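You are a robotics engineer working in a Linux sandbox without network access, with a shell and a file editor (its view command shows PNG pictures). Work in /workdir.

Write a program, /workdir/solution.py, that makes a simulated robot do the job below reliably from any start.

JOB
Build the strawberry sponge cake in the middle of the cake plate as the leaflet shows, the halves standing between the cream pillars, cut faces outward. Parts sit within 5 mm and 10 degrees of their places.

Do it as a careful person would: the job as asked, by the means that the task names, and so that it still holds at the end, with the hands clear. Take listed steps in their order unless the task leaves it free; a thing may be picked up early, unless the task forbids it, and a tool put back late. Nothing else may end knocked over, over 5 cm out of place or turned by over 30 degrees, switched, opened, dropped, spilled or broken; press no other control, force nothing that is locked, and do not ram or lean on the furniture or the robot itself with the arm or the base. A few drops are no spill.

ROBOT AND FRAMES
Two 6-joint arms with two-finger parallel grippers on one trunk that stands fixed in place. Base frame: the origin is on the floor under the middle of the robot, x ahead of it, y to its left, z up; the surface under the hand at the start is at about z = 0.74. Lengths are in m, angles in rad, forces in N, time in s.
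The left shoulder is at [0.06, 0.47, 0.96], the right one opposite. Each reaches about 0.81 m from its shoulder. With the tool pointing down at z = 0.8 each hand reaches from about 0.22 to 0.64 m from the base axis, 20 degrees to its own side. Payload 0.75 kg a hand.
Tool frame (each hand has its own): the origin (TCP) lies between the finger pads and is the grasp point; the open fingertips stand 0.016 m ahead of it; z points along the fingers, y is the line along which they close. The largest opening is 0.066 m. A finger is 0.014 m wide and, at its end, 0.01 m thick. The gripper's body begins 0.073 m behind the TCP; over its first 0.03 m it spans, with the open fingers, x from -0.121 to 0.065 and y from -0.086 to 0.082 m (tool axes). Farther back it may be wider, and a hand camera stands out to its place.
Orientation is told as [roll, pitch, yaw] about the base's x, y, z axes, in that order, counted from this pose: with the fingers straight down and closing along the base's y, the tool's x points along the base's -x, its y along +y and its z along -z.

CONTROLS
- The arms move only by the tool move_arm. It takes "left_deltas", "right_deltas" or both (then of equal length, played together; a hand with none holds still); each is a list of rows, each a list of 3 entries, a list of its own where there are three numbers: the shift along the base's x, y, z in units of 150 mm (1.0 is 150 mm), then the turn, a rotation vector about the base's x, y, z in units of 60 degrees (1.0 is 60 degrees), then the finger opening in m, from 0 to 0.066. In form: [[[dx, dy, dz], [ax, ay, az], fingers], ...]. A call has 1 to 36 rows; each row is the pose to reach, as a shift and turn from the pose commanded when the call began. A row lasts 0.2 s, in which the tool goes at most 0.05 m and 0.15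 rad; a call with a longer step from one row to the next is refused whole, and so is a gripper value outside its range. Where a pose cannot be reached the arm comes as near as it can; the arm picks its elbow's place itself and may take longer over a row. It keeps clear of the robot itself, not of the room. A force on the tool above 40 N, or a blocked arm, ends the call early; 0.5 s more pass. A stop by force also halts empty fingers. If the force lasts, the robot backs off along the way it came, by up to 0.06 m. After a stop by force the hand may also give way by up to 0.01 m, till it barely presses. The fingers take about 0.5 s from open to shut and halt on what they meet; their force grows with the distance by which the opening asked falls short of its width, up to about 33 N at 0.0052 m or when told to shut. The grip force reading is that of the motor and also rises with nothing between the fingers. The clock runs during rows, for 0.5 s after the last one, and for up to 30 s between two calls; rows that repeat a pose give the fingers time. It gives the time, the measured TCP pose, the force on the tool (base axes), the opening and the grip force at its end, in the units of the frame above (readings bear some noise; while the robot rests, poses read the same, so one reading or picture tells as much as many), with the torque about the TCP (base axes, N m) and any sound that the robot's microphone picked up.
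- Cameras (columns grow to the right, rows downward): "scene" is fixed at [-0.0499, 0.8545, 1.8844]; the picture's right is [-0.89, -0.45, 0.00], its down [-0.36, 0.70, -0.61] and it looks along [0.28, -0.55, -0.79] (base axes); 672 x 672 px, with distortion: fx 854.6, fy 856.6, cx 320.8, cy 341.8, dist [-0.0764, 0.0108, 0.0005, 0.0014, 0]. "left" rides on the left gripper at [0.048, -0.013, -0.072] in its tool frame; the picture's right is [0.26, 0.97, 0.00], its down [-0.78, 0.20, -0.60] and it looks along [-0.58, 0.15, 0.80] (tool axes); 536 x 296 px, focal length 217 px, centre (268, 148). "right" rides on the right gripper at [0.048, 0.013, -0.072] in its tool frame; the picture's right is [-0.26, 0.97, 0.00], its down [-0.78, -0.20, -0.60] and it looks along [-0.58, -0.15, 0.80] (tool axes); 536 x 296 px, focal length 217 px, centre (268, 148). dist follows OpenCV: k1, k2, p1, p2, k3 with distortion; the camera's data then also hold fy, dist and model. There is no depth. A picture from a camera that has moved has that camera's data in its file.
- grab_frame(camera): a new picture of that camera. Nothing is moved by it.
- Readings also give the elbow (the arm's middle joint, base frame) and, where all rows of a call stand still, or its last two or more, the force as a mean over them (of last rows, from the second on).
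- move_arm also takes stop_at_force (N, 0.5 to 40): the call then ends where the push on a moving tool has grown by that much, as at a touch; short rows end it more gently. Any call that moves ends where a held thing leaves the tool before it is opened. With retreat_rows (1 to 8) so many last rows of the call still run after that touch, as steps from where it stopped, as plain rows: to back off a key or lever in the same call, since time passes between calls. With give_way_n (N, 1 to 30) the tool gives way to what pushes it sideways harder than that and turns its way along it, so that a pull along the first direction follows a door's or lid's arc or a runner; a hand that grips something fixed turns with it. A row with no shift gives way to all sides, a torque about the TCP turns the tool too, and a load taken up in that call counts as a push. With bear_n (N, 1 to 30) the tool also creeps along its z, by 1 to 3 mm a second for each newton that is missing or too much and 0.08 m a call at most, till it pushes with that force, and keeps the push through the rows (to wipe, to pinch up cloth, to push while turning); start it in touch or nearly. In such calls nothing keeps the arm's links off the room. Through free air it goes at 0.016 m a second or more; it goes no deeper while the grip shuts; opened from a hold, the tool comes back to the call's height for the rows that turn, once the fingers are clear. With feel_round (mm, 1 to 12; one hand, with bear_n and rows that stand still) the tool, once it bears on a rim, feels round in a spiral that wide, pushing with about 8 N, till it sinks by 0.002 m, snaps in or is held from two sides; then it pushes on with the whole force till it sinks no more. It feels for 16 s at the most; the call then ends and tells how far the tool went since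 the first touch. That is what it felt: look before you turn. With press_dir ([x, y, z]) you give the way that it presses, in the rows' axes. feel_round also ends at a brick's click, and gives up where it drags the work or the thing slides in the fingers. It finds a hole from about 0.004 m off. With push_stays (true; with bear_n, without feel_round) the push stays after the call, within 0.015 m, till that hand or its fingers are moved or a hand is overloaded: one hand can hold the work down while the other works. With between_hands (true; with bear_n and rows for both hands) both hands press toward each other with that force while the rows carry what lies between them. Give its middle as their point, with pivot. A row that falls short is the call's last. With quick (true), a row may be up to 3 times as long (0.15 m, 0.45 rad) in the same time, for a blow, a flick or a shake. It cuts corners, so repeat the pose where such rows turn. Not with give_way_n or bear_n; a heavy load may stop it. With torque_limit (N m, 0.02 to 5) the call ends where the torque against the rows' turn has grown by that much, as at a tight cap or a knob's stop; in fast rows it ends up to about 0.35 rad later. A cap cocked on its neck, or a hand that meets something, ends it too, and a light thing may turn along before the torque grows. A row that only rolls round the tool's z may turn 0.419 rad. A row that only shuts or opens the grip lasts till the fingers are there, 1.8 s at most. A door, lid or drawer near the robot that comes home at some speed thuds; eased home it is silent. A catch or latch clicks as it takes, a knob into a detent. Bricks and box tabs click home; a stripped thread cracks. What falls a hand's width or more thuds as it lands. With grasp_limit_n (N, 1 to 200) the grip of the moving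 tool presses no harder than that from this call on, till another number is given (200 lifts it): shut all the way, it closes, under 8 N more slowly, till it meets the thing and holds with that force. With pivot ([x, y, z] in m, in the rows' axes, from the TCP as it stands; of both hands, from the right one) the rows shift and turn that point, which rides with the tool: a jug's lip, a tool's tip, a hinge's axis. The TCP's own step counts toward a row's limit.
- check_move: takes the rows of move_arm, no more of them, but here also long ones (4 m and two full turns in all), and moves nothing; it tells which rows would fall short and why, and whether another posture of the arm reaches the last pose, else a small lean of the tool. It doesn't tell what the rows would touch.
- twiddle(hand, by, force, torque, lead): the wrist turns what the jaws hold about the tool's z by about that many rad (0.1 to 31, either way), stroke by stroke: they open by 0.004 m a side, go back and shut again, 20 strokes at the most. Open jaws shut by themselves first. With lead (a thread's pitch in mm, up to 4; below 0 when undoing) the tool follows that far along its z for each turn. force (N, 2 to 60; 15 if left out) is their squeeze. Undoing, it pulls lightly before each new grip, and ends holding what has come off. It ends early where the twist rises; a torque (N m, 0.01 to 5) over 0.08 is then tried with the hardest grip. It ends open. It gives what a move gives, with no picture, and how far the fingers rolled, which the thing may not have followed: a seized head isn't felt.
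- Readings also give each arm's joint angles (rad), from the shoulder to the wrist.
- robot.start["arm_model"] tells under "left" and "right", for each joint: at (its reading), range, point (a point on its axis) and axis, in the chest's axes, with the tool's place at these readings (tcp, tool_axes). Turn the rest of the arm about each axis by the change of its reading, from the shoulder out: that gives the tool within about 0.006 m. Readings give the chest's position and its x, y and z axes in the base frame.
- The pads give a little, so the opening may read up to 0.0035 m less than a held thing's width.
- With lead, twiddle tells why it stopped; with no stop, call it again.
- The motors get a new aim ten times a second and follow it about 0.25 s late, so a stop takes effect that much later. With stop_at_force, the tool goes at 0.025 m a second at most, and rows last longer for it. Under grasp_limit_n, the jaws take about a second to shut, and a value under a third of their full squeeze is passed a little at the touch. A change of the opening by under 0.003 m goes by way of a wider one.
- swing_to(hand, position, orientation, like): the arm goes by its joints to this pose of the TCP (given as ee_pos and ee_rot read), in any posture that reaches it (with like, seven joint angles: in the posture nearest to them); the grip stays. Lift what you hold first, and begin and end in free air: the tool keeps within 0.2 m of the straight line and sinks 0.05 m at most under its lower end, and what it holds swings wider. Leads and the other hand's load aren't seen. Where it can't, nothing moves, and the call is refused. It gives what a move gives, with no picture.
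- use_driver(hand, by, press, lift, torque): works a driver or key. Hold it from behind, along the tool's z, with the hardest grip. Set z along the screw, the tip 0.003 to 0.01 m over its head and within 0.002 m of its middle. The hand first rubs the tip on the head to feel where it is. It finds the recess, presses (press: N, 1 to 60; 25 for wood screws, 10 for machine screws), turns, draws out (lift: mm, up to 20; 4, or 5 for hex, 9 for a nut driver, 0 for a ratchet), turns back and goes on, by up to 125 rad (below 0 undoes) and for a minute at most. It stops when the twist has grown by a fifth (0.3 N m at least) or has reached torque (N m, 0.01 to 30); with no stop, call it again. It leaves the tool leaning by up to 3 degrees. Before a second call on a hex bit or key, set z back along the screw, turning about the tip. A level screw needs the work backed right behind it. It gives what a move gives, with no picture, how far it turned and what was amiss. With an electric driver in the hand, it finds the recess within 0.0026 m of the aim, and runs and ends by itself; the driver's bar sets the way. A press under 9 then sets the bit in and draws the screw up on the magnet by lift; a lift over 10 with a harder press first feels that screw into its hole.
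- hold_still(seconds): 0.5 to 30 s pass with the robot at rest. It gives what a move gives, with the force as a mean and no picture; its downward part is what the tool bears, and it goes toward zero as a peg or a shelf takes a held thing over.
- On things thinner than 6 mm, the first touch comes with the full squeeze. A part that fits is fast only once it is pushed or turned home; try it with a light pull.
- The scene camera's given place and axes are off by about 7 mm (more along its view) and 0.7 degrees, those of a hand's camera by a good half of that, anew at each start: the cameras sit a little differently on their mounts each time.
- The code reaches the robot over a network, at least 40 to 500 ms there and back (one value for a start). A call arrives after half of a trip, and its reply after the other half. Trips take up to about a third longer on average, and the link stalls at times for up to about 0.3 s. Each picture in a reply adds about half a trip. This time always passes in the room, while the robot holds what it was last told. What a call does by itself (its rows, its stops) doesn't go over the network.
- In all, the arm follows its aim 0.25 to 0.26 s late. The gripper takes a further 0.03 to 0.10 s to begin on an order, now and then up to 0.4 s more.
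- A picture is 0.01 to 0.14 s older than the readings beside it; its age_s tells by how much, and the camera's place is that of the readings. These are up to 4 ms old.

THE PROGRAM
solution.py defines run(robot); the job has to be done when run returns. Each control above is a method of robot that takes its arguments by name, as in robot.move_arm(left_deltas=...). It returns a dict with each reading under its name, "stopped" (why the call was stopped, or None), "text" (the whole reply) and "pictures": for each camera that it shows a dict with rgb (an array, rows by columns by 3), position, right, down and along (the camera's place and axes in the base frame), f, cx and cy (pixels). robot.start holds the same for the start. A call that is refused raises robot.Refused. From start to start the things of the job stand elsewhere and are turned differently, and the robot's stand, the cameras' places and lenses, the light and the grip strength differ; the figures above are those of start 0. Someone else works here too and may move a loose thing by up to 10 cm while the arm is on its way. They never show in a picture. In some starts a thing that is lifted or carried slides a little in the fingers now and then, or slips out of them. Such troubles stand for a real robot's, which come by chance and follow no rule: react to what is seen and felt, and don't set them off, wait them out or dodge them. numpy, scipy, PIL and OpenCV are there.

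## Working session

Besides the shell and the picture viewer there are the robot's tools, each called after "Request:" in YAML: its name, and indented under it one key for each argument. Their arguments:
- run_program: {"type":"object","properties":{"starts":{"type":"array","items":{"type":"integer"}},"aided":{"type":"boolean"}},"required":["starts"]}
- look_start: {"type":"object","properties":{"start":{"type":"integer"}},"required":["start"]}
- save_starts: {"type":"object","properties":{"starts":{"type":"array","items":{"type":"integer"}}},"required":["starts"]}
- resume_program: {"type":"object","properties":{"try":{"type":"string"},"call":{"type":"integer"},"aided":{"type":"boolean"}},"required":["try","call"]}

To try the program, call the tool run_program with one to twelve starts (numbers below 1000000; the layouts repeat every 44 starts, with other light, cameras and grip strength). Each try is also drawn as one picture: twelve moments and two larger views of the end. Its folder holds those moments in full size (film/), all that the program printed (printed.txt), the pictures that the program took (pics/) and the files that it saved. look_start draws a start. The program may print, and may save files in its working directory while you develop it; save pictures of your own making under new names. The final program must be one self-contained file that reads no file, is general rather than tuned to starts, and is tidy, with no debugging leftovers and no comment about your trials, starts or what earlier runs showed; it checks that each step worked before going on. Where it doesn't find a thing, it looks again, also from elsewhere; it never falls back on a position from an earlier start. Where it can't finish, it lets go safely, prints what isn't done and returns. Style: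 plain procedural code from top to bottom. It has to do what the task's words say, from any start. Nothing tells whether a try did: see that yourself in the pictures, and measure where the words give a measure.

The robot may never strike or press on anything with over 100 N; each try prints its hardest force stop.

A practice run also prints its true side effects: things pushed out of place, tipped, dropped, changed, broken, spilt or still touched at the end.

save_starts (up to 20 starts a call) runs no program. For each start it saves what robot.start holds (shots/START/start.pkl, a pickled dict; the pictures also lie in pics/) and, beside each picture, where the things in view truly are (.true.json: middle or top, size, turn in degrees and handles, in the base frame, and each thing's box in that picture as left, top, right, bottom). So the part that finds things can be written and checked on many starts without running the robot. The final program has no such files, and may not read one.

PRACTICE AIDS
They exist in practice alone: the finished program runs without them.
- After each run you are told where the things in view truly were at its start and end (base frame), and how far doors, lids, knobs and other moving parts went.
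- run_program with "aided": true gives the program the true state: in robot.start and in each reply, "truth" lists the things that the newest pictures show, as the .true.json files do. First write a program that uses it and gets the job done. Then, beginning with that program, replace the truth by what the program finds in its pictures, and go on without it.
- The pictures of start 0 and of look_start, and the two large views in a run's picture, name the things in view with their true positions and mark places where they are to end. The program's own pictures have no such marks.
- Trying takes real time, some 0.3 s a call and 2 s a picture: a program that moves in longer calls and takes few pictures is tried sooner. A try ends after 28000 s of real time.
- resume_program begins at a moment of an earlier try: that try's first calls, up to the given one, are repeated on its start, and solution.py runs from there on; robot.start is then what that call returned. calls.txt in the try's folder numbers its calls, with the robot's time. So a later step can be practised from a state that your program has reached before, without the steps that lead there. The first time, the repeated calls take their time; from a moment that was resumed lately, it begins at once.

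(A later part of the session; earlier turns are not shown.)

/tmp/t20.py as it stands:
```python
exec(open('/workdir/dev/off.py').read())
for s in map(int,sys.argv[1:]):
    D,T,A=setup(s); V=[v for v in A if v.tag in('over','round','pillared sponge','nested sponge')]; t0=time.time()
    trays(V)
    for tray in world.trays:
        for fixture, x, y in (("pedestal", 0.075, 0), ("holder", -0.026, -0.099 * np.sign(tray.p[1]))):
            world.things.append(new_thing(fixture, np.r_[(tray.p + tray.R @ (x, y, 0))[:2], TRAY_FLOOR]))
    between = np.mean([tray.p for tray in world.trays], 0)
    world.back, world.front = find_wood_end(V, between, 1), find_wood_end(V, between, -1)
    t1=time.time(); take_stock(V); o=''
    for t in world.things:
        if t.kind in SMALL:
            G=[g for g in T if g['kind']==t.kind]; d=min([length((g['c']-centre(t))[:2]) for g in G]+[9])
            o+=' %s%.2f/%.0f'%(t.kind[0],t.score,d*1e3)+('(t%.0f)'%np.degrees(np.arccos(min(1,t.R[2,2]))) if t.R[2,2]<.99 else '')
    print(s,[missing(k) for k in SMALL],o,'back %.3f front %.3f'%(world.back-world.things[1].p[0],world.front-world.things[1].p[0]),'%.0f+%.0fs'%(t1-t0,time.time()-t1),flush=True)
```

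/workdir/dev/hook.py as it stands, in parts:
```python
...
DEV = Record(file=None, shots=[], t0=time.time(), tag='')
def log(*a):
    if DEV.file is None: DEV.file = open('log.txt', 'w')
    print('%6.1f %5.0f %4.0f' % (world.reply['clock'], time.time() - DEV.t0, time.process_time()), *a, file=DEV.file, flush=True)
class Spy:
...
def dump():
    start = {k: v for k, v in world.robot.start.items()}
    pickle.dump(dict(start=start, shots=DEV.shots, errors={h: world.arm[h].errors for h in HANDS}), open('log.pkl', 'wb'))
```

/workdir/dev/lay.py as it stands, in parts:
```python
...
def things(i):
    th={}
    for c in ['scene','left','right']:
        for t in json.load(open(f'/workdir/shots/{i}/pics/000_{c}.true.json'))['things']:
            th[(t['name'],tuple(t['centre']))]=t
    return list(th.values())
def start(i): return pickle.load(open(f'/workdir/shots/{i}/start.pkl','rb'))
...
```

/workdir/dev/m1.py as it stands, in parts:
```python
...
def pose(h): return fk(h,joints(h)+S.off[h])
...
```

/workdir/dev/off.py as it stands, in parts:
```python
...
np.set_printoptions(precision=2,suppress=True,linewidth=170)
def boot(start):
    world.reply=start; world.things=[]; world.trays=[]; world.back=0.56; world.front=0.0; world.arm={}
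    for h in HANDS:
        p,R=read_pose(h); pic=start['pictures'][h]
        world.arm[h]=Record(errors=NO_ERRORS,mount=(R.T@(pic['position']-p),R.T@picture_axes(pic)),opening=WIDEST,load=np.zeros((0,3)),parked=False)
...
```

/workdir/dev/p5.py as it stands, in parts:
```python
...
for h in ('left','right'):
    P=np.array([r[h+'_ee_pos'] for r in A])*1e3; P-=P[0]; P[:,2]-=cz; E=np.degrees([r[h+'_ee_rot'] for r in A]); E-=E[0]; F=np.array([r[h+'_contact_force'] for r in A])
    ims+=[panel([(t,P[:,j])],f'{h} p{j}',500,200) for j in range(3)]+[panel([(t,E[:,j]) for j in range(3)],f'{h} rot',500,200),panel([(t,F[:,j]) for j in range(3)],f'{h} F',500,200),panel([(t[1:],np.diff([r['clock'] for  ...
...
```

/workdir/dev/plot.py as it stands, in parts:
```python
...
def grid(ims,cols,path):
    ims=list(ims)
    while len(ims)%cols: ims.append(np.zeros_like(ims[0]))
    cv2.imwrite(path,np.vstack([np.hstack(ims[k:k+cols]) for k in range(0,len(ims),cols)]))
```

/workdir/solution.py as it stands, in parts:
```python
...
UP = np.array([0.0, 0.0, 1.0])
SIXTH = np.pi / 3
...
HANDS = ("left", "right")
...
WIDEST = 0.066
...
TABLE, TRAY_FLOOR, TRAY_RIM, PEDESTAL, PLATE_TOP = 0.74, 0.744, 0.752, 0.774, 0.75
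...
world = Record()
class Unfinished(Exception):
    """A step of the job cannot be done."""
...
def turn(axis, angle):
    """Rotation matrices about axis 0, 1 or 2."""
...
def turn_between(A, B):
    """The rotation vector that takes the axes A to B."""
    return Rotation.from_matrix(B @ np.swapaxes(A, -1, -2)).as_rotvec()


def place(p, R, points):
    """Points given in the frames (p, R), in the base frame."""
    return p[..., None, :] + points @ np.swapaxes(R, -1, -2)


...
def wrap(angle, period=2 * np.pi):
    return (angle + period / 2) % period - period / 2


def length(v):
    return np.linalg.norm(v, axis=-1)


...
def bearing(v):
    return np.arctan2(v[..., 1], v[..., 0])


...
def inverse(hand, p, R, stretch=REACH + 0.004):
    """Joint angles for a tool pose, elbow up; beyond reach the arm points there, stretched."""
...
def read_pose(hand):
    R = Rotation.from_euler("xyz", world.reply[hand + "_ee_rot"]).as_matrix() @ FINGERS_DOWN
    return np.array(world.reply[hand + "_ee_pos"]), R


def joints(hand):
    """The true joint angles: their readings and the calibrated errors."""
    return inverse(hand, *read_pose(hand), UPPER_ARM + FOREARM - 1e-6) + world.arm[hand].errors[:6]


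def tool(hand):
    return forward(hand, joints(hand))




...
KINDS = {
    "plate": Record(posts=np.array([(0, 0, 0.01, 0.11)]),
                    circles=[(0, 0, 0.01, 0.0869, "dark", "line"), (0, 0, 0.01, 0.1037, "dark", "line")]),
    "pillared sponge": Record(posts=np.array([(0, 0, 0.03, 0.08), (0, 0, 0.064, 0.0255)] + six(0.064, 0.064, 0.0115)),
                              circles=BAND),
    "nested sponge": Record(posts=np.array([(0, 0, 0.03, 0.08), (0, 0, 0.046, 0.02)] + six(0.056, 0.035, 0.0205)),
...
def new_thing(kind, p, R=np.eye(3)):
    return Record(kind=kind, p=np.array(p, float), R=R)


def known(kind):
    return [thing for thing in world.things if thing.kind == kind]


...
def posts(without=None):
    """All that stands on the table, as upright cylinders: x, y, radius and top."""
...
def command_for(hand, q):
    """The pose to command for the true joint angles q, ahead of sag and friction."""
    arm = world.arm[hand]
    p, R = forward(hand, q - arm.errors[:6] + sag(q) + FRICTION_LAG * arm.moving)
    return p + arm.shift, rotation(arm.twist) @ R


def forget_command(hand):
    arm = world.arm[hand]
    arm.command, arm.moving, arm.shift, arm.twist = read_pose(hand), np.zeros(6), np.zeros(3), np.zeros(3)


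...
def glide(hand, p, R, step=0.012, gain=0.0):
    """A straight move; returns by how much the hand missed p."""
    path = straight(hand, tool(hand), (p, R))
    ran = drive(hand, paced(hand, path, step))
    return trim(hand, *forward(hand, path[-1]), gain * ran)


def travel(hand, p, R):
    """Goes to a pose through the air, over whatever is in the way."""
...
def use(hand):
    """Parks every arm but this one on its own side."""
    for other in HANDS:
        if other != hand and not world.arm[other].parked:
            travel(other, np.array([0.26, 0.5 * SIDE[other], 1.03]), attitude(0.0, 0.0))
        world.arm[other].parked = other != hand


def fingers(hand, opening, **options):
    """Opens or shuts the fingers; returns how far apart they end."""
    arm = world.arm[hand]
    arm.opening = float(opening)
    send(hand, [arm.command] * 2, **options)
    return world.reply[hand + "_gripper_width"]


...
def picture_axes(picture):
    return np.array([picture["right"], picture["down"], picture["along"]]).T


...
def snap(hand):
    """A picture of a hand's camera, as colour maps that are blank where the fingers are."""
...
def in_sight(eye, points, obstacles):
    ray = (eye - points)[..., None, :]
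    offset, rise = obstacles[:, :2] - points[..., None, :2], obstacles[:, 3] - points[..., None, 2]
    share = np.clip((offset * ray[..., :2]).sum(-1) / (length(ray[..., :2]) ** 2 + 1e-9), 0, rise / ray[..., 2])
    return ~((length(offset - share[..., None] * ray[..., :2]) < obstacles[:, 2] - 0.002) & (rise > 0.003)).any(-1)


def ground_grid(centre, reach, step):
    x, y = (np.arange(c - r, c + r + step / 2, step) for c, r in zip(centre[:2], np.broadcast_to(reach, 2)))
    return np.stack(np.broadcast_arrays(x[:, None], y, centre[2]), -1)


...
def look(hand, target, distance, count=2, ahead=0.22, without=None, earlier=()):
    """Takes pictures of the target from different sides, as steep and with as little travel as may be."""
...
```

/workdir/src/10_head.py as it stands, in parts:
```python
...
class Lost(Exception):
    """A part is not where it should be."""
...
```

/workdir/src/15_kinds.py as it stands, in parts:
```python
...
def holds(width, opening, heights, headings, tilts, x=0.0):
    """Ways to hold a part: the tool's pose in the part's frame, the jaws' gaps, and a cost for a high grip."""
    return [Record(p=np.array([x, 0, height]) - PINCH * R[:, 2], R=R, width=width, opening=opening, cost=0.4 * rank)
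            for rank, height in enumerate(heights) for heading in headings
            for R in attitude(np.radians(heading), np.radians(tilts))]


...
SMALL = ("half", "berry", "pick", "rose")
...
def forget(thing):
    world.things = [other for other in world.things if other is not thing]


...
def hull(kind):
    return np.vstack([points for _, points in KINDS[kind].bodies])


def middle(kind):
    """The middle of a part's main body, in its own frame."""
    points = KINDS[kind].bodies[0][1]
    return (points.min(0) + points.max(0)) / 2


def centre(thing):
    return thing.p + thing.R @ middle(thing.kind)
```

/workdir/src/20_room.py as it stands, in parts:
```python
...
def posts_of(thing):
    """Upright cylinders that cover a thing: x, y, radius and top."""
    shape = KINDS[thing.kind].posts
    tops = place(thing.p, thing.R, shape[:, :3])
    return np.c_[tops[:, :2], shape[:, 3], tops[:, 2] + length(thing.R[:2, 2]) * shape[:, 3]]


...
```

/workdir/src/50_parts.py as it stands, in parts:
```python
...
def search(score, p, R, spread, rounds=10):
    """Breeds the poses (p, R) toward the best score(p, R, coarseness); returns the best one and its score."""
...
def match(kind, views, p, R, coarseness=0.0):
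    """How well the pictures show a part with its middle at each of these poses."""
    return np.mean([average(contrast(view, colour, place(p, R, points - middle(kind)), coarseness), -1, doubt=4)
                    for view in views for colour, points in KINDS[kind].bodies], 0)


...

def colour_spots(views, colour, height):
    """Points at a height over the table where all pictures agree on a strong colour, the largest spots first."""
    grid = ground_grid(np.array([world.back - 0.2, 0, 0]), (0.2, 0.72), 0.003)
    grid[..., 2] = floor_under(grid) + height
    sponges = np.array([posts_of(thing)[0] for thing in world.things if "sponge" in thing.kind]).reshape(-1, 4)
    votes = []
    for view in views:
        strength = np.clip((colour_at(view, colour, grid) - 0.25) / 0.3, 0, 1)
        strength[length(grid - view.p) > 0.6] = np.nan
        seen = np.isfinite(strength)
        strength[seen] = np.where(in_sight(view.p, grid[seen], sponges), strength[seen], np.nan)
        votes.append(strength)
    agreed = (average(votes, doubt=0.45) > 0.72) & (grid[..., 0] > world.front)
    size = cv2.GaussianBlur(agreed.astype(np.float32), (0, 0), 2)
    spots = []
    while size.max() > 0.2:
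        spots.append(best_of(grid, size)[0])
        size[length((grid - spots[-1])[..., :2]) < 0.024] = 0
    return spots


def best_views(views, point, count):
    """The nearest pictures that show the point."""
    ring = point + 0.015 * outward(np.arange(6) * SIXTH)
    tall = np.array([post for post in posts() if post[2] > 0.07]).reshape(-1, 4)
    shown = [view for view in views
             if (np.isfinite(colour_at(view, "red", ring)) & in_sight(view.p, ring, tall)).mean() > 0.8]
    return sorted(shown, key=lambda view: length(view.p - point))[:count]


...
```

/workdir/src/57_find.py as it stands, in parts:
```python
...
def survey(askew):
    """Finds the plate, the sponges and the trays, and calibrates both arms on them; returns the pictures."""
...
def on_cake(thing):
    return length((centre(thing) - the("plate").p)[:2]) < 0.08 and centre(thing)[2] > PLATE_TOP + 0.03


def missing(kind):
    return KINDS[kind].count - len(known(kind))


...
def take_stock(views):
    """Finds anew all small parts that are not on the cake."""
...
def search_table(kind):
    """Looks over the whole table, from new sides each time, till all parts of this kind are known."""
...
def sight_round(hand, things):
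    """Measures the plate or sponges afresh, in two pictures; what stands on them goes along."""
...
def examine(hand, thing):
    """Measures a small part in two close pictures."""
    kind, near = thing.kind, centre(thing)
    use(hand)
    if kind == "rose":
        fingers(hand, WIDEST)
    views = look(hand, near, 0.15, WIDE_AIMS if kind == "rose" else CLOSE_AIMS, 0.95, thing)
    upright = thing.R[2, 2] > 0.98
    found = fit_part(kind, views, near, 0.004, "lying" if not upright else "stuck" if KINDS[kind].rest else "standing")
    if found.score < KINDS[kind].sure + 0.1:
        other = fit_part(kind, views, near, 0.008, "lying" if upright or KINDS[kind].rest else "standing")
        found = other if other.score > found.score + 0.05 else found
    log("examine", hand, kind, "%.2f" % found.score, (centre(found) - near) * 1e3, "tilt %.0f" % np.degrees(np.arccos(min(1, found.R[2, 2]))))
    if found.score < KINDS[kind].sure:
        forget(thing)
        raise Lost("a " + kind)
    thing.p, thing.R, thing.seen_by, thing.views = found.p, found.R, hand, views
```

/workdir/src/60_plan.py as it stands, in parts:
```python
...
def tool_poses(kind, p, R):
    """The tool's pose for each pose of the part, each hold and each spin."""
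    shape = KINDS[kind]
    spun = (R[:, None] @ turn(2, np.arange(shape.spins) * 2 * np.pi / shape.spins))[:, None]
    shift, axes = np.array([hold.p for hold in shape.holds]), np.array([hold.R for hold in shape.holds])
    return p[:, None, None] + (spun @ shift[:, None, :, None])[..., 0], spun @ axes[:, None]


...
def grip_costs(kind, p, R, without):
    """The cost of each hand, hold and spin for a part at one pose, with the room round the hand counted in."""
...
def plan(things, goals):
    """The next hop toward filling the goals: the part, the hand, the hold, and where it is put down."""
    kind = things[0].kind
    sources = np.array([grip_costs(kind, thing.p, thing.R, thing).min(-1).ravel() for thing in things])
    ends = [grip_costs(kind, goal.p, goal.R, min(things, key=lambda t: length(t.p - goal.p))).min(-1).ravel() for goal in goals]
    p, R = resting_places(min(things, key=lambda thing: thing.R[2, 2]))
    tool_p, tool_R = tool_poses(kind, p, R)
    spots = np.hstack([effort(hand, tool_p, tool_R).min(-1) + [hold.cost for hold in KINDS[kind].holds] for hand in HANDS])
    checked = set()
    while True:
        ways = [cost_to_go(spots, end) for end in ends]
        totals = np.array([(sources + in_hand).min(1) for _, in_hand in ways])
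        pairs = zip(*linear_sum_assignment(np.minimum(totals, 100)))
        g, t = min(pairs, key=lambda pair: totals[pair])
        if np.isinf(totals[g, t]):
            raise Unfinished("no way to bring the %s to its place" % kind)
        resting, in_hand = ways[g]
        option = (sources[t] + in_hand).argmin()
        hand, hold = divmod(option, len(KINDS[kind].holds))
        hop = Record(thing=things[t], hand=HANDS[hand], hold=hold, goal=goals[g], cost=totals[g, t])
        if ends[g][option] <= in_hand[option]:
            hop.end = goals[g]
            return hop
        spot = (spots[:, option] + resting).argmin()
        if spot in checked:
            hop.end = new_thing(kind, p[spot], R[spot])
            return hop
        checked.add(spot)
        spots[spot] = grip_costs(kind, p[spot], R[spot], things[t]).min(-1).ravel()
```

View /workdir/view/a.png

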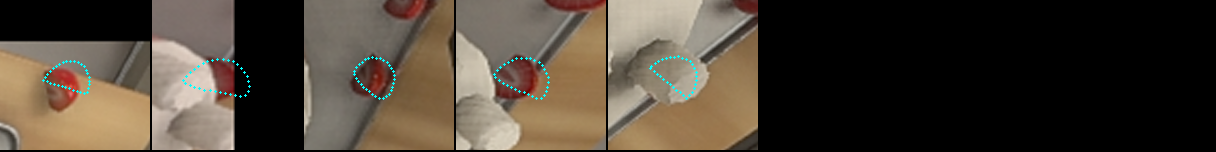

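```bash
cd /workdir && cat > dev/ed.py <<'EOF'
def sub(path, old, new, count=1):
    path=path if path.startswith('/') else '/workdir/src/'+path
    s=open(path).read(); assert old in s,(path,old); open(path,'w').write(s.replace(old,new,count))
def between(path, a, b, new):
    path=path if path.startswith('/') else '/workdir/src/'+path
    s=open(path).read(); i=s.index(a); j=s.index(b,i+1) if b else len(s); open(path,'w').write(s[:i]+new+s[j:])
EOF
python3 - <<'EOF'
exec(open('/workdir/dev/ed.py').read())
sub('50_parts.py','''    sponges = np.array([posts_of(thing)[0] for thing in world.things if "sponge" in thing.kind]).reshape(-1, 4)
''','')
sub('50_parts.py','in_sight(view.p, grid[seen], sponges)','in_sight(view.p, grid[seen], sponge_bulk())')
sub('50_parts.py','''    tall = np.array([post for post in posts() if post[2] > 0.07]).reshape(-1, 4)
''','')
sub('50_parts.py','in_sight(view.p, ring, tall)','in_sight(view.p, ring, sponge_bulk())')
sub('50_parts.py','def colour_spots','''def sponge_bulk():
    return np.reshape([(*thing.p[:2], 0.08, posts_of(thing)[1, 3]) for thing in world.things if "sponge" in thing.kind], (-1, 4))


def colour_spots''')
sub('50_parts.py','(grid[..., 0] > world.front)','(grid[..., 0] > world.front - 0.01)')
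sub('50_parts.py','ground_grid(np.array([world.back - 0.2, 0, 0]), (0.2, 0.72), 0.003)','ground_grid(np.array([world.back - 0.21, 0, 0]), (0.21, 0.72), 0.003)')
sub('60_plan.py','''        hop = Record(thing=things[t], hand=HANDS[hand], hold=hold, goal=goals[g], cost=totals[g, t])''','''        hop = Record(thing=things[t], hand=HANDS[hand], hold=hold, goal=goals[g], cost=totals[g, t], turns=None)''')
EOF
cat > src/70_carry.py <<'EOF'


# ---------------------------------------------------------------- carrying

def choose_spins(hop):
    """Fixes the tool's pose in the part's frame, and the very pose in which the part is put down."""
    thing, end, shape = hop.thing, hop.end, KINDS[hop.thing.kind]
    hand, hold = HANDS.index(hop.hand), shape.holds[hop.hold]
    here, there = (grip_costs(thing.kind, pose.p, pose.R, thing)[hand, hop.hold] for pose in (thing, end))
    spins = turn(2, np.arange(shape.spins) * 2 * np.pi / shape.spins)
    swing = np.arccos(np.clip((np.einsum("aij,bij->ab", thing.R @ spins, end.R @ spins) - 1) / 2, -1, 1))
    costs = here[:, None] + there + 0.3 * swing
    first, last = np.unravel_index(costs.argmin(), costs.shape)
    if hop.turns is not None:
        first, last = hop.turns
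    hop.grip = Record(p=spins[first] @ hold.p, R=spins[first] @ hold.R, width=hold.width, opening=hold.opening)
    hop.end = new_thing(thing.kind, end.p, end.R @ spins[last] @ spins[first].T)


def gripped(pose, grip):
    return pose.p + pose.R @ grip.p, pose.R @ grip.R


def lower(hand, p, R, heights):
    """Comes down to a pose in stages, correcting the aim at each but the last."""
    for height in heights[:-1]:
        glide(hand, p + height * UP, R, gain=0.7)
    return glide(hand, p + heights[-1] * UP, R, step=0.006)


def confirm(hand, thing):
    """Checks in a picture from just above that a small part has stayed, and refines its place."""
    view, kind = snap(hand), thing.kind
    p, R, views = centre(thing)[None], thing.R[None], thing.views + [view]
    spread = np.array([0.001, 0.001, 0, 0, 0, 0.05 * (kind == "half")])
    p, R, _ = search(lambda p, R, coarseness: match(kind, views, p, R), p, R, spread, 5)
    score = match(kind, [view], p[None], R[None])[0]
    log("confirm %.2f" % score, (p - centre(thing)) * 1e3, np.degrees(turn_between(thing.R, R)))
    if score < 0.4 * KINDS[kind].sure:
        thing.seen_by = None
        raise Lost("a " + kind)
    thing.p, thing.R = p - R @ middle(kind), R


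def check_grip(hand, hop):
    """Raises Lost, with the hand open and clear, if the fingers are not as far apart as the part is wide."""
    if abs(gap(hand) - hop.grip.width) < 0.005:
        return
    log("BAD GRIP", gap(hand))
    let_go(hand, hop.grip.opening, HOVER)
    forget(hop.thing)
    raise Lost("a " + hop.thing.kind)


def let_go(hand, opening, rise):
    arm = world.arm[hand]
    fingers(hand, opening)
    arm.load = np.zeros((0, 3))
    p, R = tool(hand)
    glide(hand, p + rise * UP, R)


def pick_up(hop, rise):
    hand, thing, grip, arm = hop.hand, hop.thing, hop.grip, world.arm[hop.hand]
    use(hand)
    fingers(hand, grip.opening)
    p, R = gripped(thing, grip)
    travel(hand, p + HOVER * UP, R)
    if thing.kind in SMALL:
        confirm(hand, thing)
    p, R = gripped(thing, grip)
    miss = lower(hand, p, R, (0.028, 0.012, 0.0))
    p_now, R_now = tool(hand)
    fingers(hand, 0.0, grasp_limit_n=12 if thing.kind in SMALL else 200)
    log("grasp", hand, thing.kind, "miss", miss * 1e3, "gap %.1f" % (gap(hand) * 1e3), "moved", (tool(hand)[0] - p_now) * 1e3, "tilt %.0f" % np.degrees(np.arccos(-R[2, 2])), "grip", grip.p * 1e3)
    check_grip(hand, hop)
    grip.p = grip.p - thing.R.T @ (miss - R[:, 1] * (miss @ R[:, 1]))
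    forget(thing)
    arm.load = (hull(thing.kind) - grip.p) @ grip.R
    glide(hand, p + rise * UP, R, gain=0.7)
    check_grip(hand, hop)


def put_down(hop, heights):
    hand, thing, arm = hop.hand, hop.thing, world.arm[hop.hand]
    p, R = gripped(hop.end, hop.grip)
    miss = lower(hand, p, R, heights)
    log("put", "miss", miss * 1e3, np.degrees(turn_between(tool(hand)[1], R)), "gap %.1f" % (gap(hand) * 1e3), "force", world.reply[hand + "_contact_force"], "tilt %.0f" % np.degrees(np.arccos(-R[2, 2])))
    check_grip(hand, hop)
    let_go(hand, hop.grip.opening, HOVER)
    thing.p, thing.R, thing.seen_by = hop.end.p, hop.end.R, None
    world.things.append(thing)


def carry(hop):
    """Takes a part from where it is to the end of the hop."""
    choose_spins(hop)
    thing, hand, sunk = hop.thing, hop.hand, KINDS[hop.thing.kind].sunk
    thing.hops += 1
    riders = [other for other in known("half") if thing.kind == "pillared sponge" and on_cake(other)]
    if thing.kind not in SMALL and length(hop.end.p - thing.p) < 0.02:
        before = new_thing(thing.kind, thing.p, thing.R)
        pick_up(hop, 0.016)
        p, R = gripped(hop.end, hop.grip)
        glide(hand, p + 0.012 * UP, R, gain=0.7)
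        put_down(hop, (0.008, 0.004, -0.002))
        take_along(riders, before, thing)
        return
    pick_up(hop, HOVER + sunk * (thing.R[2, 2] > 0.98))
    sunk *= hop.end is not None and hop.end.R[2, 2] > 0.98
    p, R = gripped(hop.end, hop.grip)
    travel(hand, p + (sunk + HOVER) * UP, R)
    check_grip(hand, hop)
    if sunk:
        snap(hand)
    put_down(hop, (sunk + 0.028, sunk + 0.012, sunk + 0.005, -0.0015))


def take_along(riders, before, after):
    motion = after.R @ before.R.T
    for rider in riders:
        rider.p, rider.R = after.p + motion @ (rider.p - before.p), motion @ rider.R
EOF
cat > src/80_job.py <<'EOF'


# ---------------------------------------------------------------- the steps of the leaflet

def places(kind):
    """Where the parts of a kind belong, going by the layer under them."""
    plate, angles = the("plate"), np.arange(6) * SIXTH
    if kind == "pillared sponge":
        return [new_thing(kind, plate.p + 0.01 * UP)]
    lower_layer = the("pillared sponge")
    middle_of_both = np.r_[(plate.p + lower_layer.p)[:2] / 2, PLATE_TOP]
    if kind == "half":
        return [new_thing(kind, middle_of_both + R @ (0.07, 0, 0.03), R) for R in lower_layer.R @ turn(2, angles + SIXTH / 2)]
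    if kind == "nested sponge":
        return [new_thing(kind, middle_of_both + 0.064 * UP, lower_layer.R)]
    upper_layer = the("nested sponge")
    if kind == "berry":
        return [new_thing(kind, upper_layer.p + R @ (0.056, 0, 0.03)) for R in upper_layer.R @ turn(2, angles)]
    return [new_thing(kind, upper_layer.p + {"pick": -0.023, "rose": 0.028}[kind] * UP)]


def offset(thing, goal):
    """How far a part is from a place, as a share of the 5 mm and 10 degrees that are allowed."""
    shift = centre(thing) - centre(goal)
    tilt = np.arccos(min(1, thing.R[2, 2]))
    spins = KINDS[thing.kind].spins
    yaw = abs(wrap(bearing(thing.R[:, 0]) - bearing(goal.R[:, 0]), 2 * np.pi / spins)) * (spins <= 6)
    return max(length(shift[:2]) / 0.005, abs(shift[2]) / 0.008, max(tilt, yaw) / np.radians(10))


def sort_out(kind):
    """The parts of a kind that are not yet in place, and the places that are still open."""
    loose, goals = [], places(kind)
    for thing in known(kind):
        goal = min(goals, key=lambda goal: offset(thing, goal))
        if offset(thing, goal) < min(0.95, (0.55 if kind in SMALL else 0.3) + 0.1 * thing.hops):
            goals = [other for other in goals if other is not goal]
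        else:
            loose.append(thing)
    return loose, goals


def layers():
    """The plate and the sponges that lie on it, from the bottom up."""
    sponges = [thing for thing in known("pillared sponge") + known("nested sponge")
               if length((thing.p - the("plate").p)[:2]) < 0.04]
    return [the("plate")] + sponges


def measure(hand, thing):
    if thing.kind in SMALL:
        examine(hand, thing)
    else:
        sight_round(hand, layers() if any(thing is layer for layer in layers()) else [thing])


def turning_hop(goals, handy):
    """A hop that turns the pillared sponge on the spot, to bring open places to where they are handy."""
    sponge, end = the("pillared sponge"), places("pillared sponge")[0]
    end.R = turn(2, SIXTH * np.round(bearing(sponge.R[:, 0]) / SIXTH))
    costs = grip_costs(sponge.kind, sponge.p, sponge.R, sponge)
    tool_p, tool_R = tool_poses(sponge.kind, sponge.p[None], sponge.R[None])
    rolls = np.array([inverse(hand, tool_p[0], tool_R[0])[..., 5] for hand in HANDS])
    options = []
    for sixths in (-2, -1, 1, 2):
        turned = [sponge.p + turn(2, sixths * SIXTH) @ (goal.p - sponge.p) for goal in goals]
        gained = sum(min(length(p - spot.p) for spot in handy) < 0.02 for p in turned)
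        both = costs + np.roll(costs, -sixths, 2)
        both[np.abs(rolls - np.roll(rolls, -sixths, 2)) > 2.8] = np.inf
        both[[HANDS.index(hand) for hand in HANDS if world.arm[hand].parked]] += 1
        options.append((both.min() - 3 * gained, sixths, np.unravel_index(both.argmin(), both.shape)))
    cost, sixths, (hand, hold, spin) = min(options)
    if np.isinf(cost):
        raise Unfinished("the sponge cannot be turned")
    return Record(thing=sponge, hand=HANDS[hand], hold=hold, end=end, goal=end, cost=cost, turns=(spin, (spin + sixths) % 6))


def next_hop(kind):
    """What to carry next for the parts of this kind, or None if all are in place."""
    loose, goals = sort_out(kind)
    if not goals:
        return None
    if kind == "half":
        everywhere = places(kind)
        others = world.things
        world.things = [thing for thing in others if thing.kind != kind]
        costs = [(grip_costs(kind, spot.p, spot.R, None).min((1, 2)) + (0, 1.5)).min() for spot in everywhere]
        world.things = others
        handy = [spot for spot, cost in zip(everywhere, costs) if cost < max(1.7, min(costs) + 0.8)]
        ready = [goal for goal in goals if min(length(goal.p - spot.p) for spot in handy) < 0.02]
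        if not ready:
            return turning_hop(goals, handy)
        settled = [thing for thing in loose if on_cake(thing) and min(length(thing.p - goal.p) for goal in ready) < 0.02]
        loose = settled or [thing for thing in loose if not on_cake(thing)] or loose
        goals = ready
    return plan(loose, goals)


def build(kind):
    """Brings all parts of a kind to their places, measuring each before and after it is carried."""
    for _ in range(30 * KINDS[kind].count):
        try:
            search_table(kind)
            hop = next_hop(kind)
            if hop is None:
                return
            log("plan", kind, hop.thing.kind, hop.hand, "%.1f" % hop.cost, hop.thing.p * 1e3, hop.end.p * 1e3, hop.turns)
            DEV.tag = hop.thing.kind
            if hop.end is hop.goal and layers()[-1].seen_by != hop.hand:
                sight_round(hop.hand, layers())
            elif hop.thing.seen_by != hop.hand:
                measure(hop.hand, hop.thing)
            else:
                carry(hop)
                DEV.tag = "after " + hop.thing.kind
                measure(hop.hand, hop.thing)
                log("OFFSET %.2f" % min(offset(hop.thing, goal) for goal in places(hop.thing.kind)))
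        except Lost as lost:
            log("LOST", lost)
    raise Unfinished("the %s does not stay in place" % kind)
EOF
cat > src/90_run.py <<'EOF'


def wake(robot):
    """Sets up what is known before the first look."""
    world.robot, world.reply, world.arm = robot, robot.start, {}
    world.things, world.trays, world.back, world.front = [], [], 0.56, 0.0
    for hand in HANDS:
        (p, R), picture = read_pose(hand), robot.start["pictures"][hand]
        world.arm[hand] = Record(errors=NO_ERRORS, mount=(R.T @ (picture["position"] - p), R.T @ picture_axes(picture)),
                                 opening=WIDEST, load=np.zeros((0, 3)), parked=False)
        forget_command(hand)
        world.arm[hand].command = command_for(hand, joints(hand))


def run(robot):
    wake(robot)
    try:
        views = survey(0.0)
        take_stock(views)
        log("stock", [missing(k) for k in SMALL], world.front, world.back, [(t.kind, (t.p * 1e3).round()) for t in world.things[:3]])
        for kind in ("pillared sponge", "half", "nested sponge", "berry", "pick", "rose"):
            build(kind)
    except Unfinished as reason:
        print("Not finished:", reason)
    use(None)
EOF
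cat > dev/wrap.py <<'EOF'
_run = run
def run(robot):
    try: _run(Spy(robot))
    except Exception: log(traceback.format_exc()); print(traceback.format_exc())
    finally:
        log('END', [(t.kind, (t.p * 1e3).round(1), round(np.degrees(bearing(t.R[:, 0])))) for t in world.things if t.kind not in ('pedestal', 'holder')]); dump()
EOF
cat > dev/mk.sh <<'EOF'
cd /workdir && cat src/*.py dev/hook.py dev/wrap.py > solution.py && python3 -m pyflakes solution.py 2>/dev/null; python3 -c "compile(open('/workdir/solution.py').read(),'s','exec')"
EOF
sh dev/mk.sh; sed -i 's/^def boot/def log(*a): print(*a)\nDEV=Record(tag="")\ndef boot/' dev/off.py; python3 /tmp/t20.py 18
```

```text
18 [0, 0, 0, 0]  b0.76/1 b0.76/1 b0.75/1 b0.74/1 b0.72/1 h0.72/1 b0.70/1 h0.70/1 h0.64/0 h0.64/1 h0.62/1 h0.60/0 r0.55/16(t62) p0.42/1 back 0.133 front -0.263 1+7s
```

Request:
run_program:
  starts: [0,3,10]
  aided: true

```text
start 0: the program ran to its end; ended at 27 s after 18 calls; force stops 0; side effects: none; picture: runs/013_start0/film.png
truly, at the start (base frame, m): cake plate middle [0.454, 0.0, 0.745], turned -1.0 degrees; pillared sponge middle [0.585, 0.365, 0.806], turned -90.0 degrees; nested sponge middle [0.566, -0.278, 0.797], turned -89.0 degrees; strawberry half middle [0.595, 0.255, 0.76], turned 47.0 degrees; strawberry half middle [0.504, 0.477, 0.76], turned -90.0 degrees; strawberry half middle [0.324, 0.446, 0.756], turned 178.0 degrees; strawberry half middle [0.339, 0.516, 0.756], turned -61.0 degrees; strawberry half middle [0.318, 0.353, 0.756], turned 126.0 degrees; strawberry half middle [0.404, 0.465, 0.76], turned -169.0 degrees; hulled strawberry middle [0.367, -0.376, 0.76], turned -89.0 degrees; hulled strawberry middle [0.366, -0.31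, 0.76], turned -42.0 degrees; hulled strawberry middle [0.365, -0.244, 0.76], turned 5.0 degrees; hulled strawberry middle [0.433, -0.375, 0.76], turned 52.0 degrees; hulled strawberry middle [0.432, -0.309, 0.76], turned 99.0 degrees; hulled strawberry middle [0.431, -0.243, 0.76], turned 146.0 degrees; flower pick middle [0.484, 0.266, 0.787], turned -90.0 degrees
truly, at the end (base frame, m): cake plate middle [0.454, 0.0, 0.745], turned -1.0 degrees; pillared sponge middle [0.585, 0.365, 0.806], turned -90.0 degrees; nested sponge middle [0.566, -0.278, 0.797], turned -89.0 degrees; strawberry half middle [0.595, 0.255, 0.76], turned 47.0 degrees; strawberry half middle [0.504, 0.477, 0.76], turned -90.0 degrees; strawberry half middle [0.324, 0.446, 0.756], turned 178.0 degrees; strawberry half middle [0.339, 0.516, 0.756], turned -61.0 degrees; strawberry half middle [0.318, 0.353, 0.756], turned 126.0 degrees; strawberry half middle [0.404, 0.465, 0.76], turned -169.0 degrees; hulled strawberry middle [0.367, -0.376, 0.76], turned -89.0 degrees; hulled strawberry middle [0.366, -0.31, 0.76], turned -42.0 degrees; hulled strawberry middle [0.365, -0.244, 0.76], turned 5.0 degrees; hulled strawberry middle [0.433, -0.375, 0.76], turned 52.0 degrees; hulled strawberry middle [0.432, -0.309, 0.76], turned 99.0 degrees; hulled strawberry middle [0.431, -0.243, 0.76], turned 146.0 degrees; flower pick middle [0.484, 0.266, 0.787], turned -90.0 degrees
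Traceback (most recent call last):
  File "solution.py", line 1397, in run
    try: _run(Spy(robot))
         ~~~~^^^^^^^^^^^^
  File "solution.py", line 1358, in run
    views = survey(0.0)
  File "solution.py", line 888, in survey
    raise Lost("the " + kind)
<run_path>.Lost: the nested sponge

start 3: the program ran to its end; ended at 1067 s after 599 calls; force stops 1, the hardest at 42 N; side effects: sc half2 on the floor; picture: runs/013_start3/film.png
truly, at the start (base frame, m): cake plate middle [0.399, 0.007, 0.745], turned 3.0 degrees; pillared sponge middle [0.535, 0.315, 0.806], turned -90.0 degrees; nested sponge middle [0.535, -0.295, 0.797], turned -90.0 degrees; strawberry half middle [0.331, 0.321, 0.76], turned -27.0 degrees; strawberry half middle [0.259, 0.464, 0.756], turned -47.0 degrees; strawberry half middle [0.553, 0.018, 0.756], turned 155.0 degrees; strawberry half middle [0.363, 0.187, 0.76], turned 106.0 degrees; strawberry half middle [0.525, 0.426, 0.76], turned 22.0 degrees; strawberry half middle [0.496, 0.513, 0.756], turned 83.0 degrees; hulled strawberry middle [0.335, -0.39, 0.76], turned -90.0 degrees; hulled strawberry middle [0.335, -0.324, 0.76], turned -43.0 degrees; hulled strawberry middle [0.335, -0.258, 0.76], turned 4.0 degrees; hulled strawberry middle [0.401, -0.39, 0.76], turned 51.0 degrees; hulled strawberry middle [0.403, -0.31, 0.76], turned 178.0 degrees; hulled strawberry middle [0.414, -0.253, 0.76], turned 162.0 degrees; flower pick middle [0.434, 0.216, 0.787], turned -90.0 degrees
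truly, at the end (base frame, m): cake plate middle [0.399, 0.007, 0.745], turned 3.0 degrees; pillared sponge middle [0.399, 0.006, 0.782], turned 150.0 degrees; nested sponge middle [0.535, -0.295, 0.797], turned -90.0 degrees; strawberry half middle [0.455, 0.038, 0.796], turned 30.0 degrees; strawberry half middle [0.399, 0.054, 0.796], turned 83.0 degrees; strawberry half middle [0.4, 0.071, 0.796], turned 90.0 degrees; strawberry half middle [0.456, -0.027, 0.796], turned -30.0 degrees; strawberry half middle [0.399, -0.057, 0.796], turned -89.0 degrees; hulled strawberry middle [0.335, -0.39, 0.76], turned -90.0 degrees; hulled strawberry middle [0.335, -0.324, 0.76], turned -43.0 degrees; hulled strawberry middle [0.335, -0.258, 0.76], turned 4.0 degrees; hulled strawberry middle [0.401, -0.39, 0.76], turned 51.0 degrees; hulled strawberry middle [0.403, -0.31, 0.76], turned 178.0 degrees; hulled strawberry middle [0.416, -0.257, 0.76], turned 158.0 degrees; flower pick middle [0.434, 0.216, 0.787], turned -90.0 degrees; sugar rose middle [0.392, -0.214, 0.773], turned -131.0 degrees
Not finished: no way to bring the half to its place

start 10: the program ran to its end; ended at 797 s after 472 calls; force stops 0; side effects: none; picture: runs/013_start10/film.png
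truly, at the start (base frame, m): cake plate middle [0.457, 0.016, 0.745], turned 5.0 degrees; pillared sponge middle [0.585, 0.315, 0.806], turned -90.0 degrees; nested sponge middle [0.563, -0.322, 0.797], turned -90.0 degrees; strawberry half middle [0.312, 0.253, 0.756], turned 48.0 degrees; strawberry half middle [0.355, 0.212, 0.76], turned 166.0 degrees; strawberry half middle [0.358, 0.337, 0.76], turned -96.0 degrees; strawberry half middle [0.357, 0.413, 0.76], turned -160.0 degrees; strawberry half middle [0.397, 0.203, 0.76], turned -58.0 degrees; strawberry half middle [0.315, 0.362, 0.756], turned -26.0 degrees; hulled strawberry middle [0.362, -0.415, 0.76], turned -90.0 degrees; hulled strawberry middle [0.379, -0.354, 0.76], turned 133.0 degrees; hulled strawberry middle [0.363, -0.283, 0.76], turned 4.0 degrees; hulled strawberry middle [0.428, -0.416, 0.76], turned 51.0 degrees; hulled strawberry middle [0.429, -0.35, 0.76], turned 98.0 degrees; hulled strawberry middle [0.429, -0.284, 0.76], turned 145.0 degrees; flower pick middle [0.484, 0.216, 0.787], turned -90.0 degrees
truly, at the end (base frame, m): cake plate middle [0.458, 0.016, 0.745], turned 5.0 degrees; pillared sponge middle [0.457, 0.017, 0.782], turned 150.0 degrees; nested sponge middle [0.457, 0.016, 0.837], turned -89.0 degrees; strawberry half middle [0.403, -0.014, 0.796], turned -150.0 degrees; hulled strawberry middle [0.485, 0.066, 0.86], turned -90.0 degrees; hulled strawberry middle [0.429, -0.033, 0.86], turned 133.0 degrees; hulled strawberry middle [0.4, 0.015, 0.86], turned 3.0 degrees; hulled strawberry middle [0.486, -0.031, 0.86], turned 51.0 degrees; hulled strawberry middle [0.428, 0.064, 0.86], turned 98.0 degrees; hulled strawberry middle [0.512, 0.017, 0.86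], turned 129.0 degrees; flower pick middle [0.458, 0.015, 0.831], turned -85.0 degrees; sugar rose middle [0.629, 0.121, 0.753], turned 41.0 degrees; topping tray middle [0.488, -0.321, 0.757], turned -90.0 degrees; filling tray middle [0.509, 0.316, 0.757], turned -90.0 degrees
Not finished: no way to bring the rose to its place
```

```bash
cd /workdir; cut -c1-190 runs/013_start10/log.txt | grep -v " plan " | sed 's/array//g' | head -120
```

```text
  95.4   142   22 stock [0, 0, 0, 0] 0.2971830962763353 0.6931830962763327 [('plate', ([455.,  16., 740.])), ('nested sponge', ([ 561., -322.,  774.])), ('pillared sponge', ([
 120.6   163   23 sight left [('plate', ([-0.1, -0.1,  0. ]))] [75 91]
 129.0   176   24 sight left [('pillared sponge', ([0., 0., 0.]))] [0 0]
 138.8   188   26 grasp left pillared sponge miss [-0.5  0.2 -0.1] gap 51.6 moved [-0.1 -0.1 -0.7] tilt 15 grip [-1.8  1.  57.7]
 150.0   206   26 put miss [ 0.2  1.5 -0.6] [0.4 0.1 0.2] gap 51.6 force [-0.6, 1.1, 1.1] tilt 15
 158.6   218   26 sight left [('plate', ([0. , 0.3, 0. ])), ('pillared sponge', ([0., 0., 0.]))] [34 35  0  0]
 158.6   218   26 OFFSET 0.05
 166.7   230   29 examine left half 0.60 [-0.3 -0.3  0. ] tilt 0
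 171.5   237   30 confirm 0.67 [-0.2  0.4  0. ] [ 0.   0.  -1.9]
 177.8   244   30 grasp left half miss [ 0.5 -1.2  0.4] gap 14.4 moved [ 0.3  1.  -0.7] tilt 0 grip [-7.5  0.  21. ]
 188.4   261   31 put miss [ 0.1 -2.1 -0.4] [-0.5 -0.3 -0.3] gap 14.3 force [-10.3, 10.9, 5.0] tilt 0
 195.4   272   31 examine left half 0.51 [1.1 3.1 0. ] tilt 0
 195.4   272   31 OFFSET 0.67
 200.1   280   33 confirm 0.60 [-0.1  0.1  0. ] [ 0.   0.  -0.2]
 206.4   289   33 grasp left half miss [ 0.1 -0.3  1.1] gap 14.3 moved [-1.4  0.9 -2.3] tilt 0 grip [-7.5  0.  21. ]
 215.6   305   33 put miss [-0.2  0.5  0.5] [ 0.1  0.2 -0.1] gap 14.3 force [1.6, -0.2, 4.0] tilt 0
 223.5   317   33 examine left half 0.48 [1.3 0.2 0. ] tilt 0
 223.5   317   33 OFFSET 0.26
 231.4   330   35 examine left half 0.64 [0.8 0.1 0. ] tilt 0
 239.2   342   37 examine left half 0.53 [ 0.7 -0.2  0. ] tilt 0
 244.2   351   38 examine left half 0.69 [ 0.1 -0.9  0. ] tilt 0
 250.1   359   39 confirm 0.68 [-0.3  0.1  0. ] [ 0.   0.  -0.8]
 256.4   366   39 grasp left half miss [ 0.2 -0.2 -0.3] gap 14.2 moved [-0.5  1.2 -1.4] tilt 0 grip [-7.5  0.  21. ]
 269.2   388   40 put miss [-0.3  0.1 -0.4] [ 0.  -0.1 -0.1] gap 14.2 force [0.0, -0.3, 3.4] tilt 0
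 276.6   400   40 examine left half 0.47 [-1.5 -1.5  0. ] tilt 0
 276.6   400   40 OFFSET 0.43
 285.6   412   41 confirm 0.67 [-0.1 -0.2  0. ] [0.  0.  1.5]
 292.0   420   41 grasp left half miss [ 0.3  0.1 -0.9] gap 14.6 moved [-0.  -0.9 -0.8] tilt 8 grip [-7.5 -1.  24.9]
 303.8   440   42 put miss [-0.7  0.1 -0.4] [ 0.2  0.1 -0. ] gap 14.5 force [1.7, -3.0, 6.4] tilt 8
 310.5   450   42 examine left half 0.52 [-0.4 -0.3  0. ] tilt 0
 310.5   450   42 OFFSET 0.11
 317.6   460   43 confirm 0.65 [0.1 0.3 0. ] [ 0.   0.  -3.8]
 324.2   469   43 grasp left half miss [ 0.2  0.9 -0.5] gap 14.2 moved [ 1.1 -1.2  0. ] tilt 15 grip [-7.5  2.1 24.7]
 335.8   489   44 put miss [-0.1  0.6 -2. ] [-0.   0.1 -0.1] gap 14.2 force [-3.0, 3.2, 6.2] tilt 15
 342.3   499   44 examine left half 0.55 [-1.4  1.6  0. ] tilt 0
 342.3   499   44 OFFSET 0.41
 352.4   514   45 grasp left pillared sponge miss [ 0.  -0.4  0.1] gap 51.4 moved [ 0.2 -0.4 -0. ] tilt 15 grip [-2.1  0.  57.7]
 361.5   532   45 put miss [-0.6 -0.7 -2.3] [ 0.1 -0.2 -0.1] gap 51.7 force [4.0, -2.1, 4.9] tilt 15
 369.9   544   46 sight left [('plate', ([0.2, 0.1, 0. ])), ('pillared sponge', ([0., 0., 0.]))] [32 35  0  0]
 369.9   544   46 OFFSET 0.03
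 378.5   555   47 examine left half 0.63 [0.1 0.3 0. ] tilt 0
 385.1   563   48 confirm 0.70 [0.2 0.1 0. ] [ 0.   0.  -0.9]
 391.9   570   48 grasp left half miss [-0.2 -1.6  0.3] gap 14.2 moved [ 0.5 -0.1 -0.6] tilt 0 grip [-7.5  0.  29. ]
 403.5   586   49 put miss [ 1.4 -0.  -0.2] [ 0.  -0.1  0.1] gap 14.2 force [-5.3, 6.5, 5.5] tilt 0
 410.6   596   49 examine left half 0.54 [-2.5  0.4  0. ] tilt 0
 410.6   596   49 OFFSET 0.51
 417.7   607   51 examine left half 0.63 [-0.9  0.4  0. ] tilt 0
 422.4   615   53 confirm 0.59 [ 0.1 -0.2  0. ] [ 0.   0.  -1.2]
 428.7   622   53 grasp left half miss [-0.5 -1.5  0.9] gap 14.1 moved [-0.3 -0.5 -0.1] tilt 8 grip [-7.5 -1.  28.9]
 439.3   639   53 put miss [-0.   0.2 -1.3] [0.1 0.1 0. ] gap 13.6 force [2.0, -2.0, 6.4] tilt 8
 448.8   654   54 examine left half 0.58 [-1.   0.4  0. ] tilt 0
 448.8   654   54 OFFSET 0.22
 462.2   673   54 sight right [('plate', ([ 0.1, -0.5,  0. ])), ('pillared sponge', ([0., 0., 0.]))] [43 42  0  0]
 470.0   686   55 sight right [('nested sponge', ([0.5, 0.2, 0. ]))] [68 71]
 482.8   703   56 grasp right nested sponge miss [-0.2  0.1  0. ] gap 39.7 moved [ 0.  -0.1 -0.3] tilt 23 grip [-1.5 -2.7 49.4]
 493.6   728   56 put miss [ 0.1  0.5 -1.5] [ 0.1 -0.1 -0.4] gap 39.7 force [-7.7, -8.2, 2.5] tilt 23
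 502.6   746   56 sight right [('plate', ([0.1, 0.2, 0. ])), ('pillared sponge', ([0., 0., 0.])), ('nested sponge', ([-0.7, -0.9,  0. ]))] [21 18  0  0 73 80]
 502.6   746   56 OFFSET 0.25
 509.4   761   59 examine right berry 0.61 [ 0.3 -1.   0. ] tilt 0
 516.2   775   61 confirm 0.66 [-0.1 -0.   0. ] [0. 0. 0.]
 522.6   787   61 grasp right berry miss [1.  1.6 0.9] gap 26.4 moved [0.8 0.8 0.2] tilt 15 grip [-1.5 -1.5 26.7]
 533.4   812   61 put miss [ 0.4 -0.7 -1.6] [ 0.   0.  -0.2] gap 26.4 force [-5.3, -8.1, 3.7] tilt 15
 540.6   828   62 examine right berry 0.45 [-1.8  0.6  0. ] tilt 0
 540.6   828   62 OFFSET 0.38
 548.5   846   64 examine right berry 0.66 [0.3 0.2 0. ] tilt 0
 554.6   859   66 confirm 0.65 [-0.1 -0.   0. ] [0. 0. 0.]
 561.0   869   66 grasp right berry miss [0.4 0.4 0.6] gap 26.9 moved [ 0.6  0.2 -0.2] tilt 15 grip [-1.5 -1.5 26.7]
 571.2   890   66 put miss [ 0.8  0.  -1. ] [-0.1  0.1  0.1] gap 26.9 force [0.9, 1.0, 6.4] tilt 15
 578.3   904   67 examine right berry 0.52 [-1.7  1.2  0. ] tilt 0
 578.3   904   67 OFFSET 0.41
 589.3   923   69 examine right berry 0.68 [-0.2  0.1  0. ] tilt 0
 597.6   938   71 confirm 0.62 [-0.  -0.1  0. ] [0. 0. 0.]
 604.1   947   71 grasp right berry miss [-0.3  1.4 -0.2] gap 26.8 moved [-1.6  0.2 -1.9] tilt 15 grip [-1.5 -1.5 26.7]
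 614.9   967   71 put miss [ 0.5 -1.3 -1.3] [ 0.  -0.1 -0.1] gap 26.8 force [1.0, 1.3, 5.4] tilt 15
 621.4   981   71 examine right berry 0.48 [-0.5  1.9  0. ] tilt 0
 621.4   981   71 OFFSET 0.39
 628.6   994   73 examine right berry 0.72 [-0.7 -0.6  0. ] tilt 0
 633.3  1004   74 examine right berry 0.71 [0.3 0.4 0. ] tilt 0
 641.2  1018   76 confirm 0.56 [0.1 0.  0. ] [0. 0. 0.]
 647.6  1028   76 grasp right berry miss [-0.3  0.5  0.6] gap 26.4 moved [ 1.6 -0.8 -0.1] tilt 30 grip [-1.  -3.9 25.9]
 660.6  1054   76 put miss [-0.5 -0.3 -1.3] [ 0.1 -0.1 -0.1] gap 26.4 force [1.9, 1.6, 3.6] tilt 30
 667.2  1068   76 examine right berry 0.53 [-0.7  0.8  0. ] tilt 0
 667.2  1068   76 OFFSET 0.21
 673.4  1079   77 confirm 0.61 [ 0.2 -0.2  0. ] [0. 0. 0.]
 680.2  1090   78 grasp right berry miss [0.6 0.7 0.9] gap 26.7 moved [-0.1 -0.  -0.3] tilt 30 grip [-2.  -3.5 25.9]
 691.6  1112   78 put miss [ 0.6 -0.2 -1.2] [ 0.  -0.  -0.2] gap 26.7 force [-5.2, -5.5, 5.0] tilt 30
 698.7  1127   78 examine right berry 0.51 [-1.6  0.6  0. ] tilt 0
 698.7  1127   78 OFFSET 0.34
 705.1  1140   79 examine right berry 0.71 [-0.1 -0.5  0. ] tilt 0
 710.5  1150   80 confirm 0.58 [ 0.1 -0.   0. ] [0. 0. 0.]
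 716.9  1160   80 grasp right berry miss [-0.3 -0.9  0.2] gap 26.2 moved [2.  0.  0.3] tilt 30 grip [-2.8 -2.8 25.9]
 730.0  1190   80 put miss [ 0.8 -0.5 -0. ] [-0.3 -0.3 -0.2] gap 26.2 force [6.3, 8.3, -2.9] tilt 30
 736.2  1203   80 examine right berry 0.51 [-0.2  2.2  0. ] tilt 0
 736.2  1203   80 OFFSET 0.44
 750.1  1226   81 sight left [('plate', ([-0.3,  0.2,  0. ])), ('pillared sponge', ([0., 0., 0.])), ('nested sponge', ([0.9, 0.5, 0. ]))] [16 17  0  0 17 12]
 755.5  1237   82 examine left pick 0.32 [-1.5  1.  -0.2] tilt 0
 761.9  1249   83 confirm 0.39 [-0.   0.1  0. ] [0. 0. 0.]
 768.5  1259   83 grasp left pick miss [-0.4 -1.2  0.6] gap 20.2 moved [-0.3 -0.5 -1.6] tilt 15 grip [-1.5  1.5 87.7]
 782.2  1292   83 put miss [-0.3  1.  -5.3] [0.  0.7 0.1] gap 20.0 force [2.4, -1.0, 3.6] tilt 15
 791.4  1310   84 examine left pick 0.31 [ 0.2 -0.6 -1.4] tilt 0
 791.4  1310   84 OFFSET 0.18
 796.7  1318   84 END [('plate', ([455.1,  16. , 740. ]), 0), ('rose', ([585.6, 160.3, 785.5]), 136), ('half', ([515.5, -20. , 780. ]), -29), ('half', ([515.3,  53.3, 780
```

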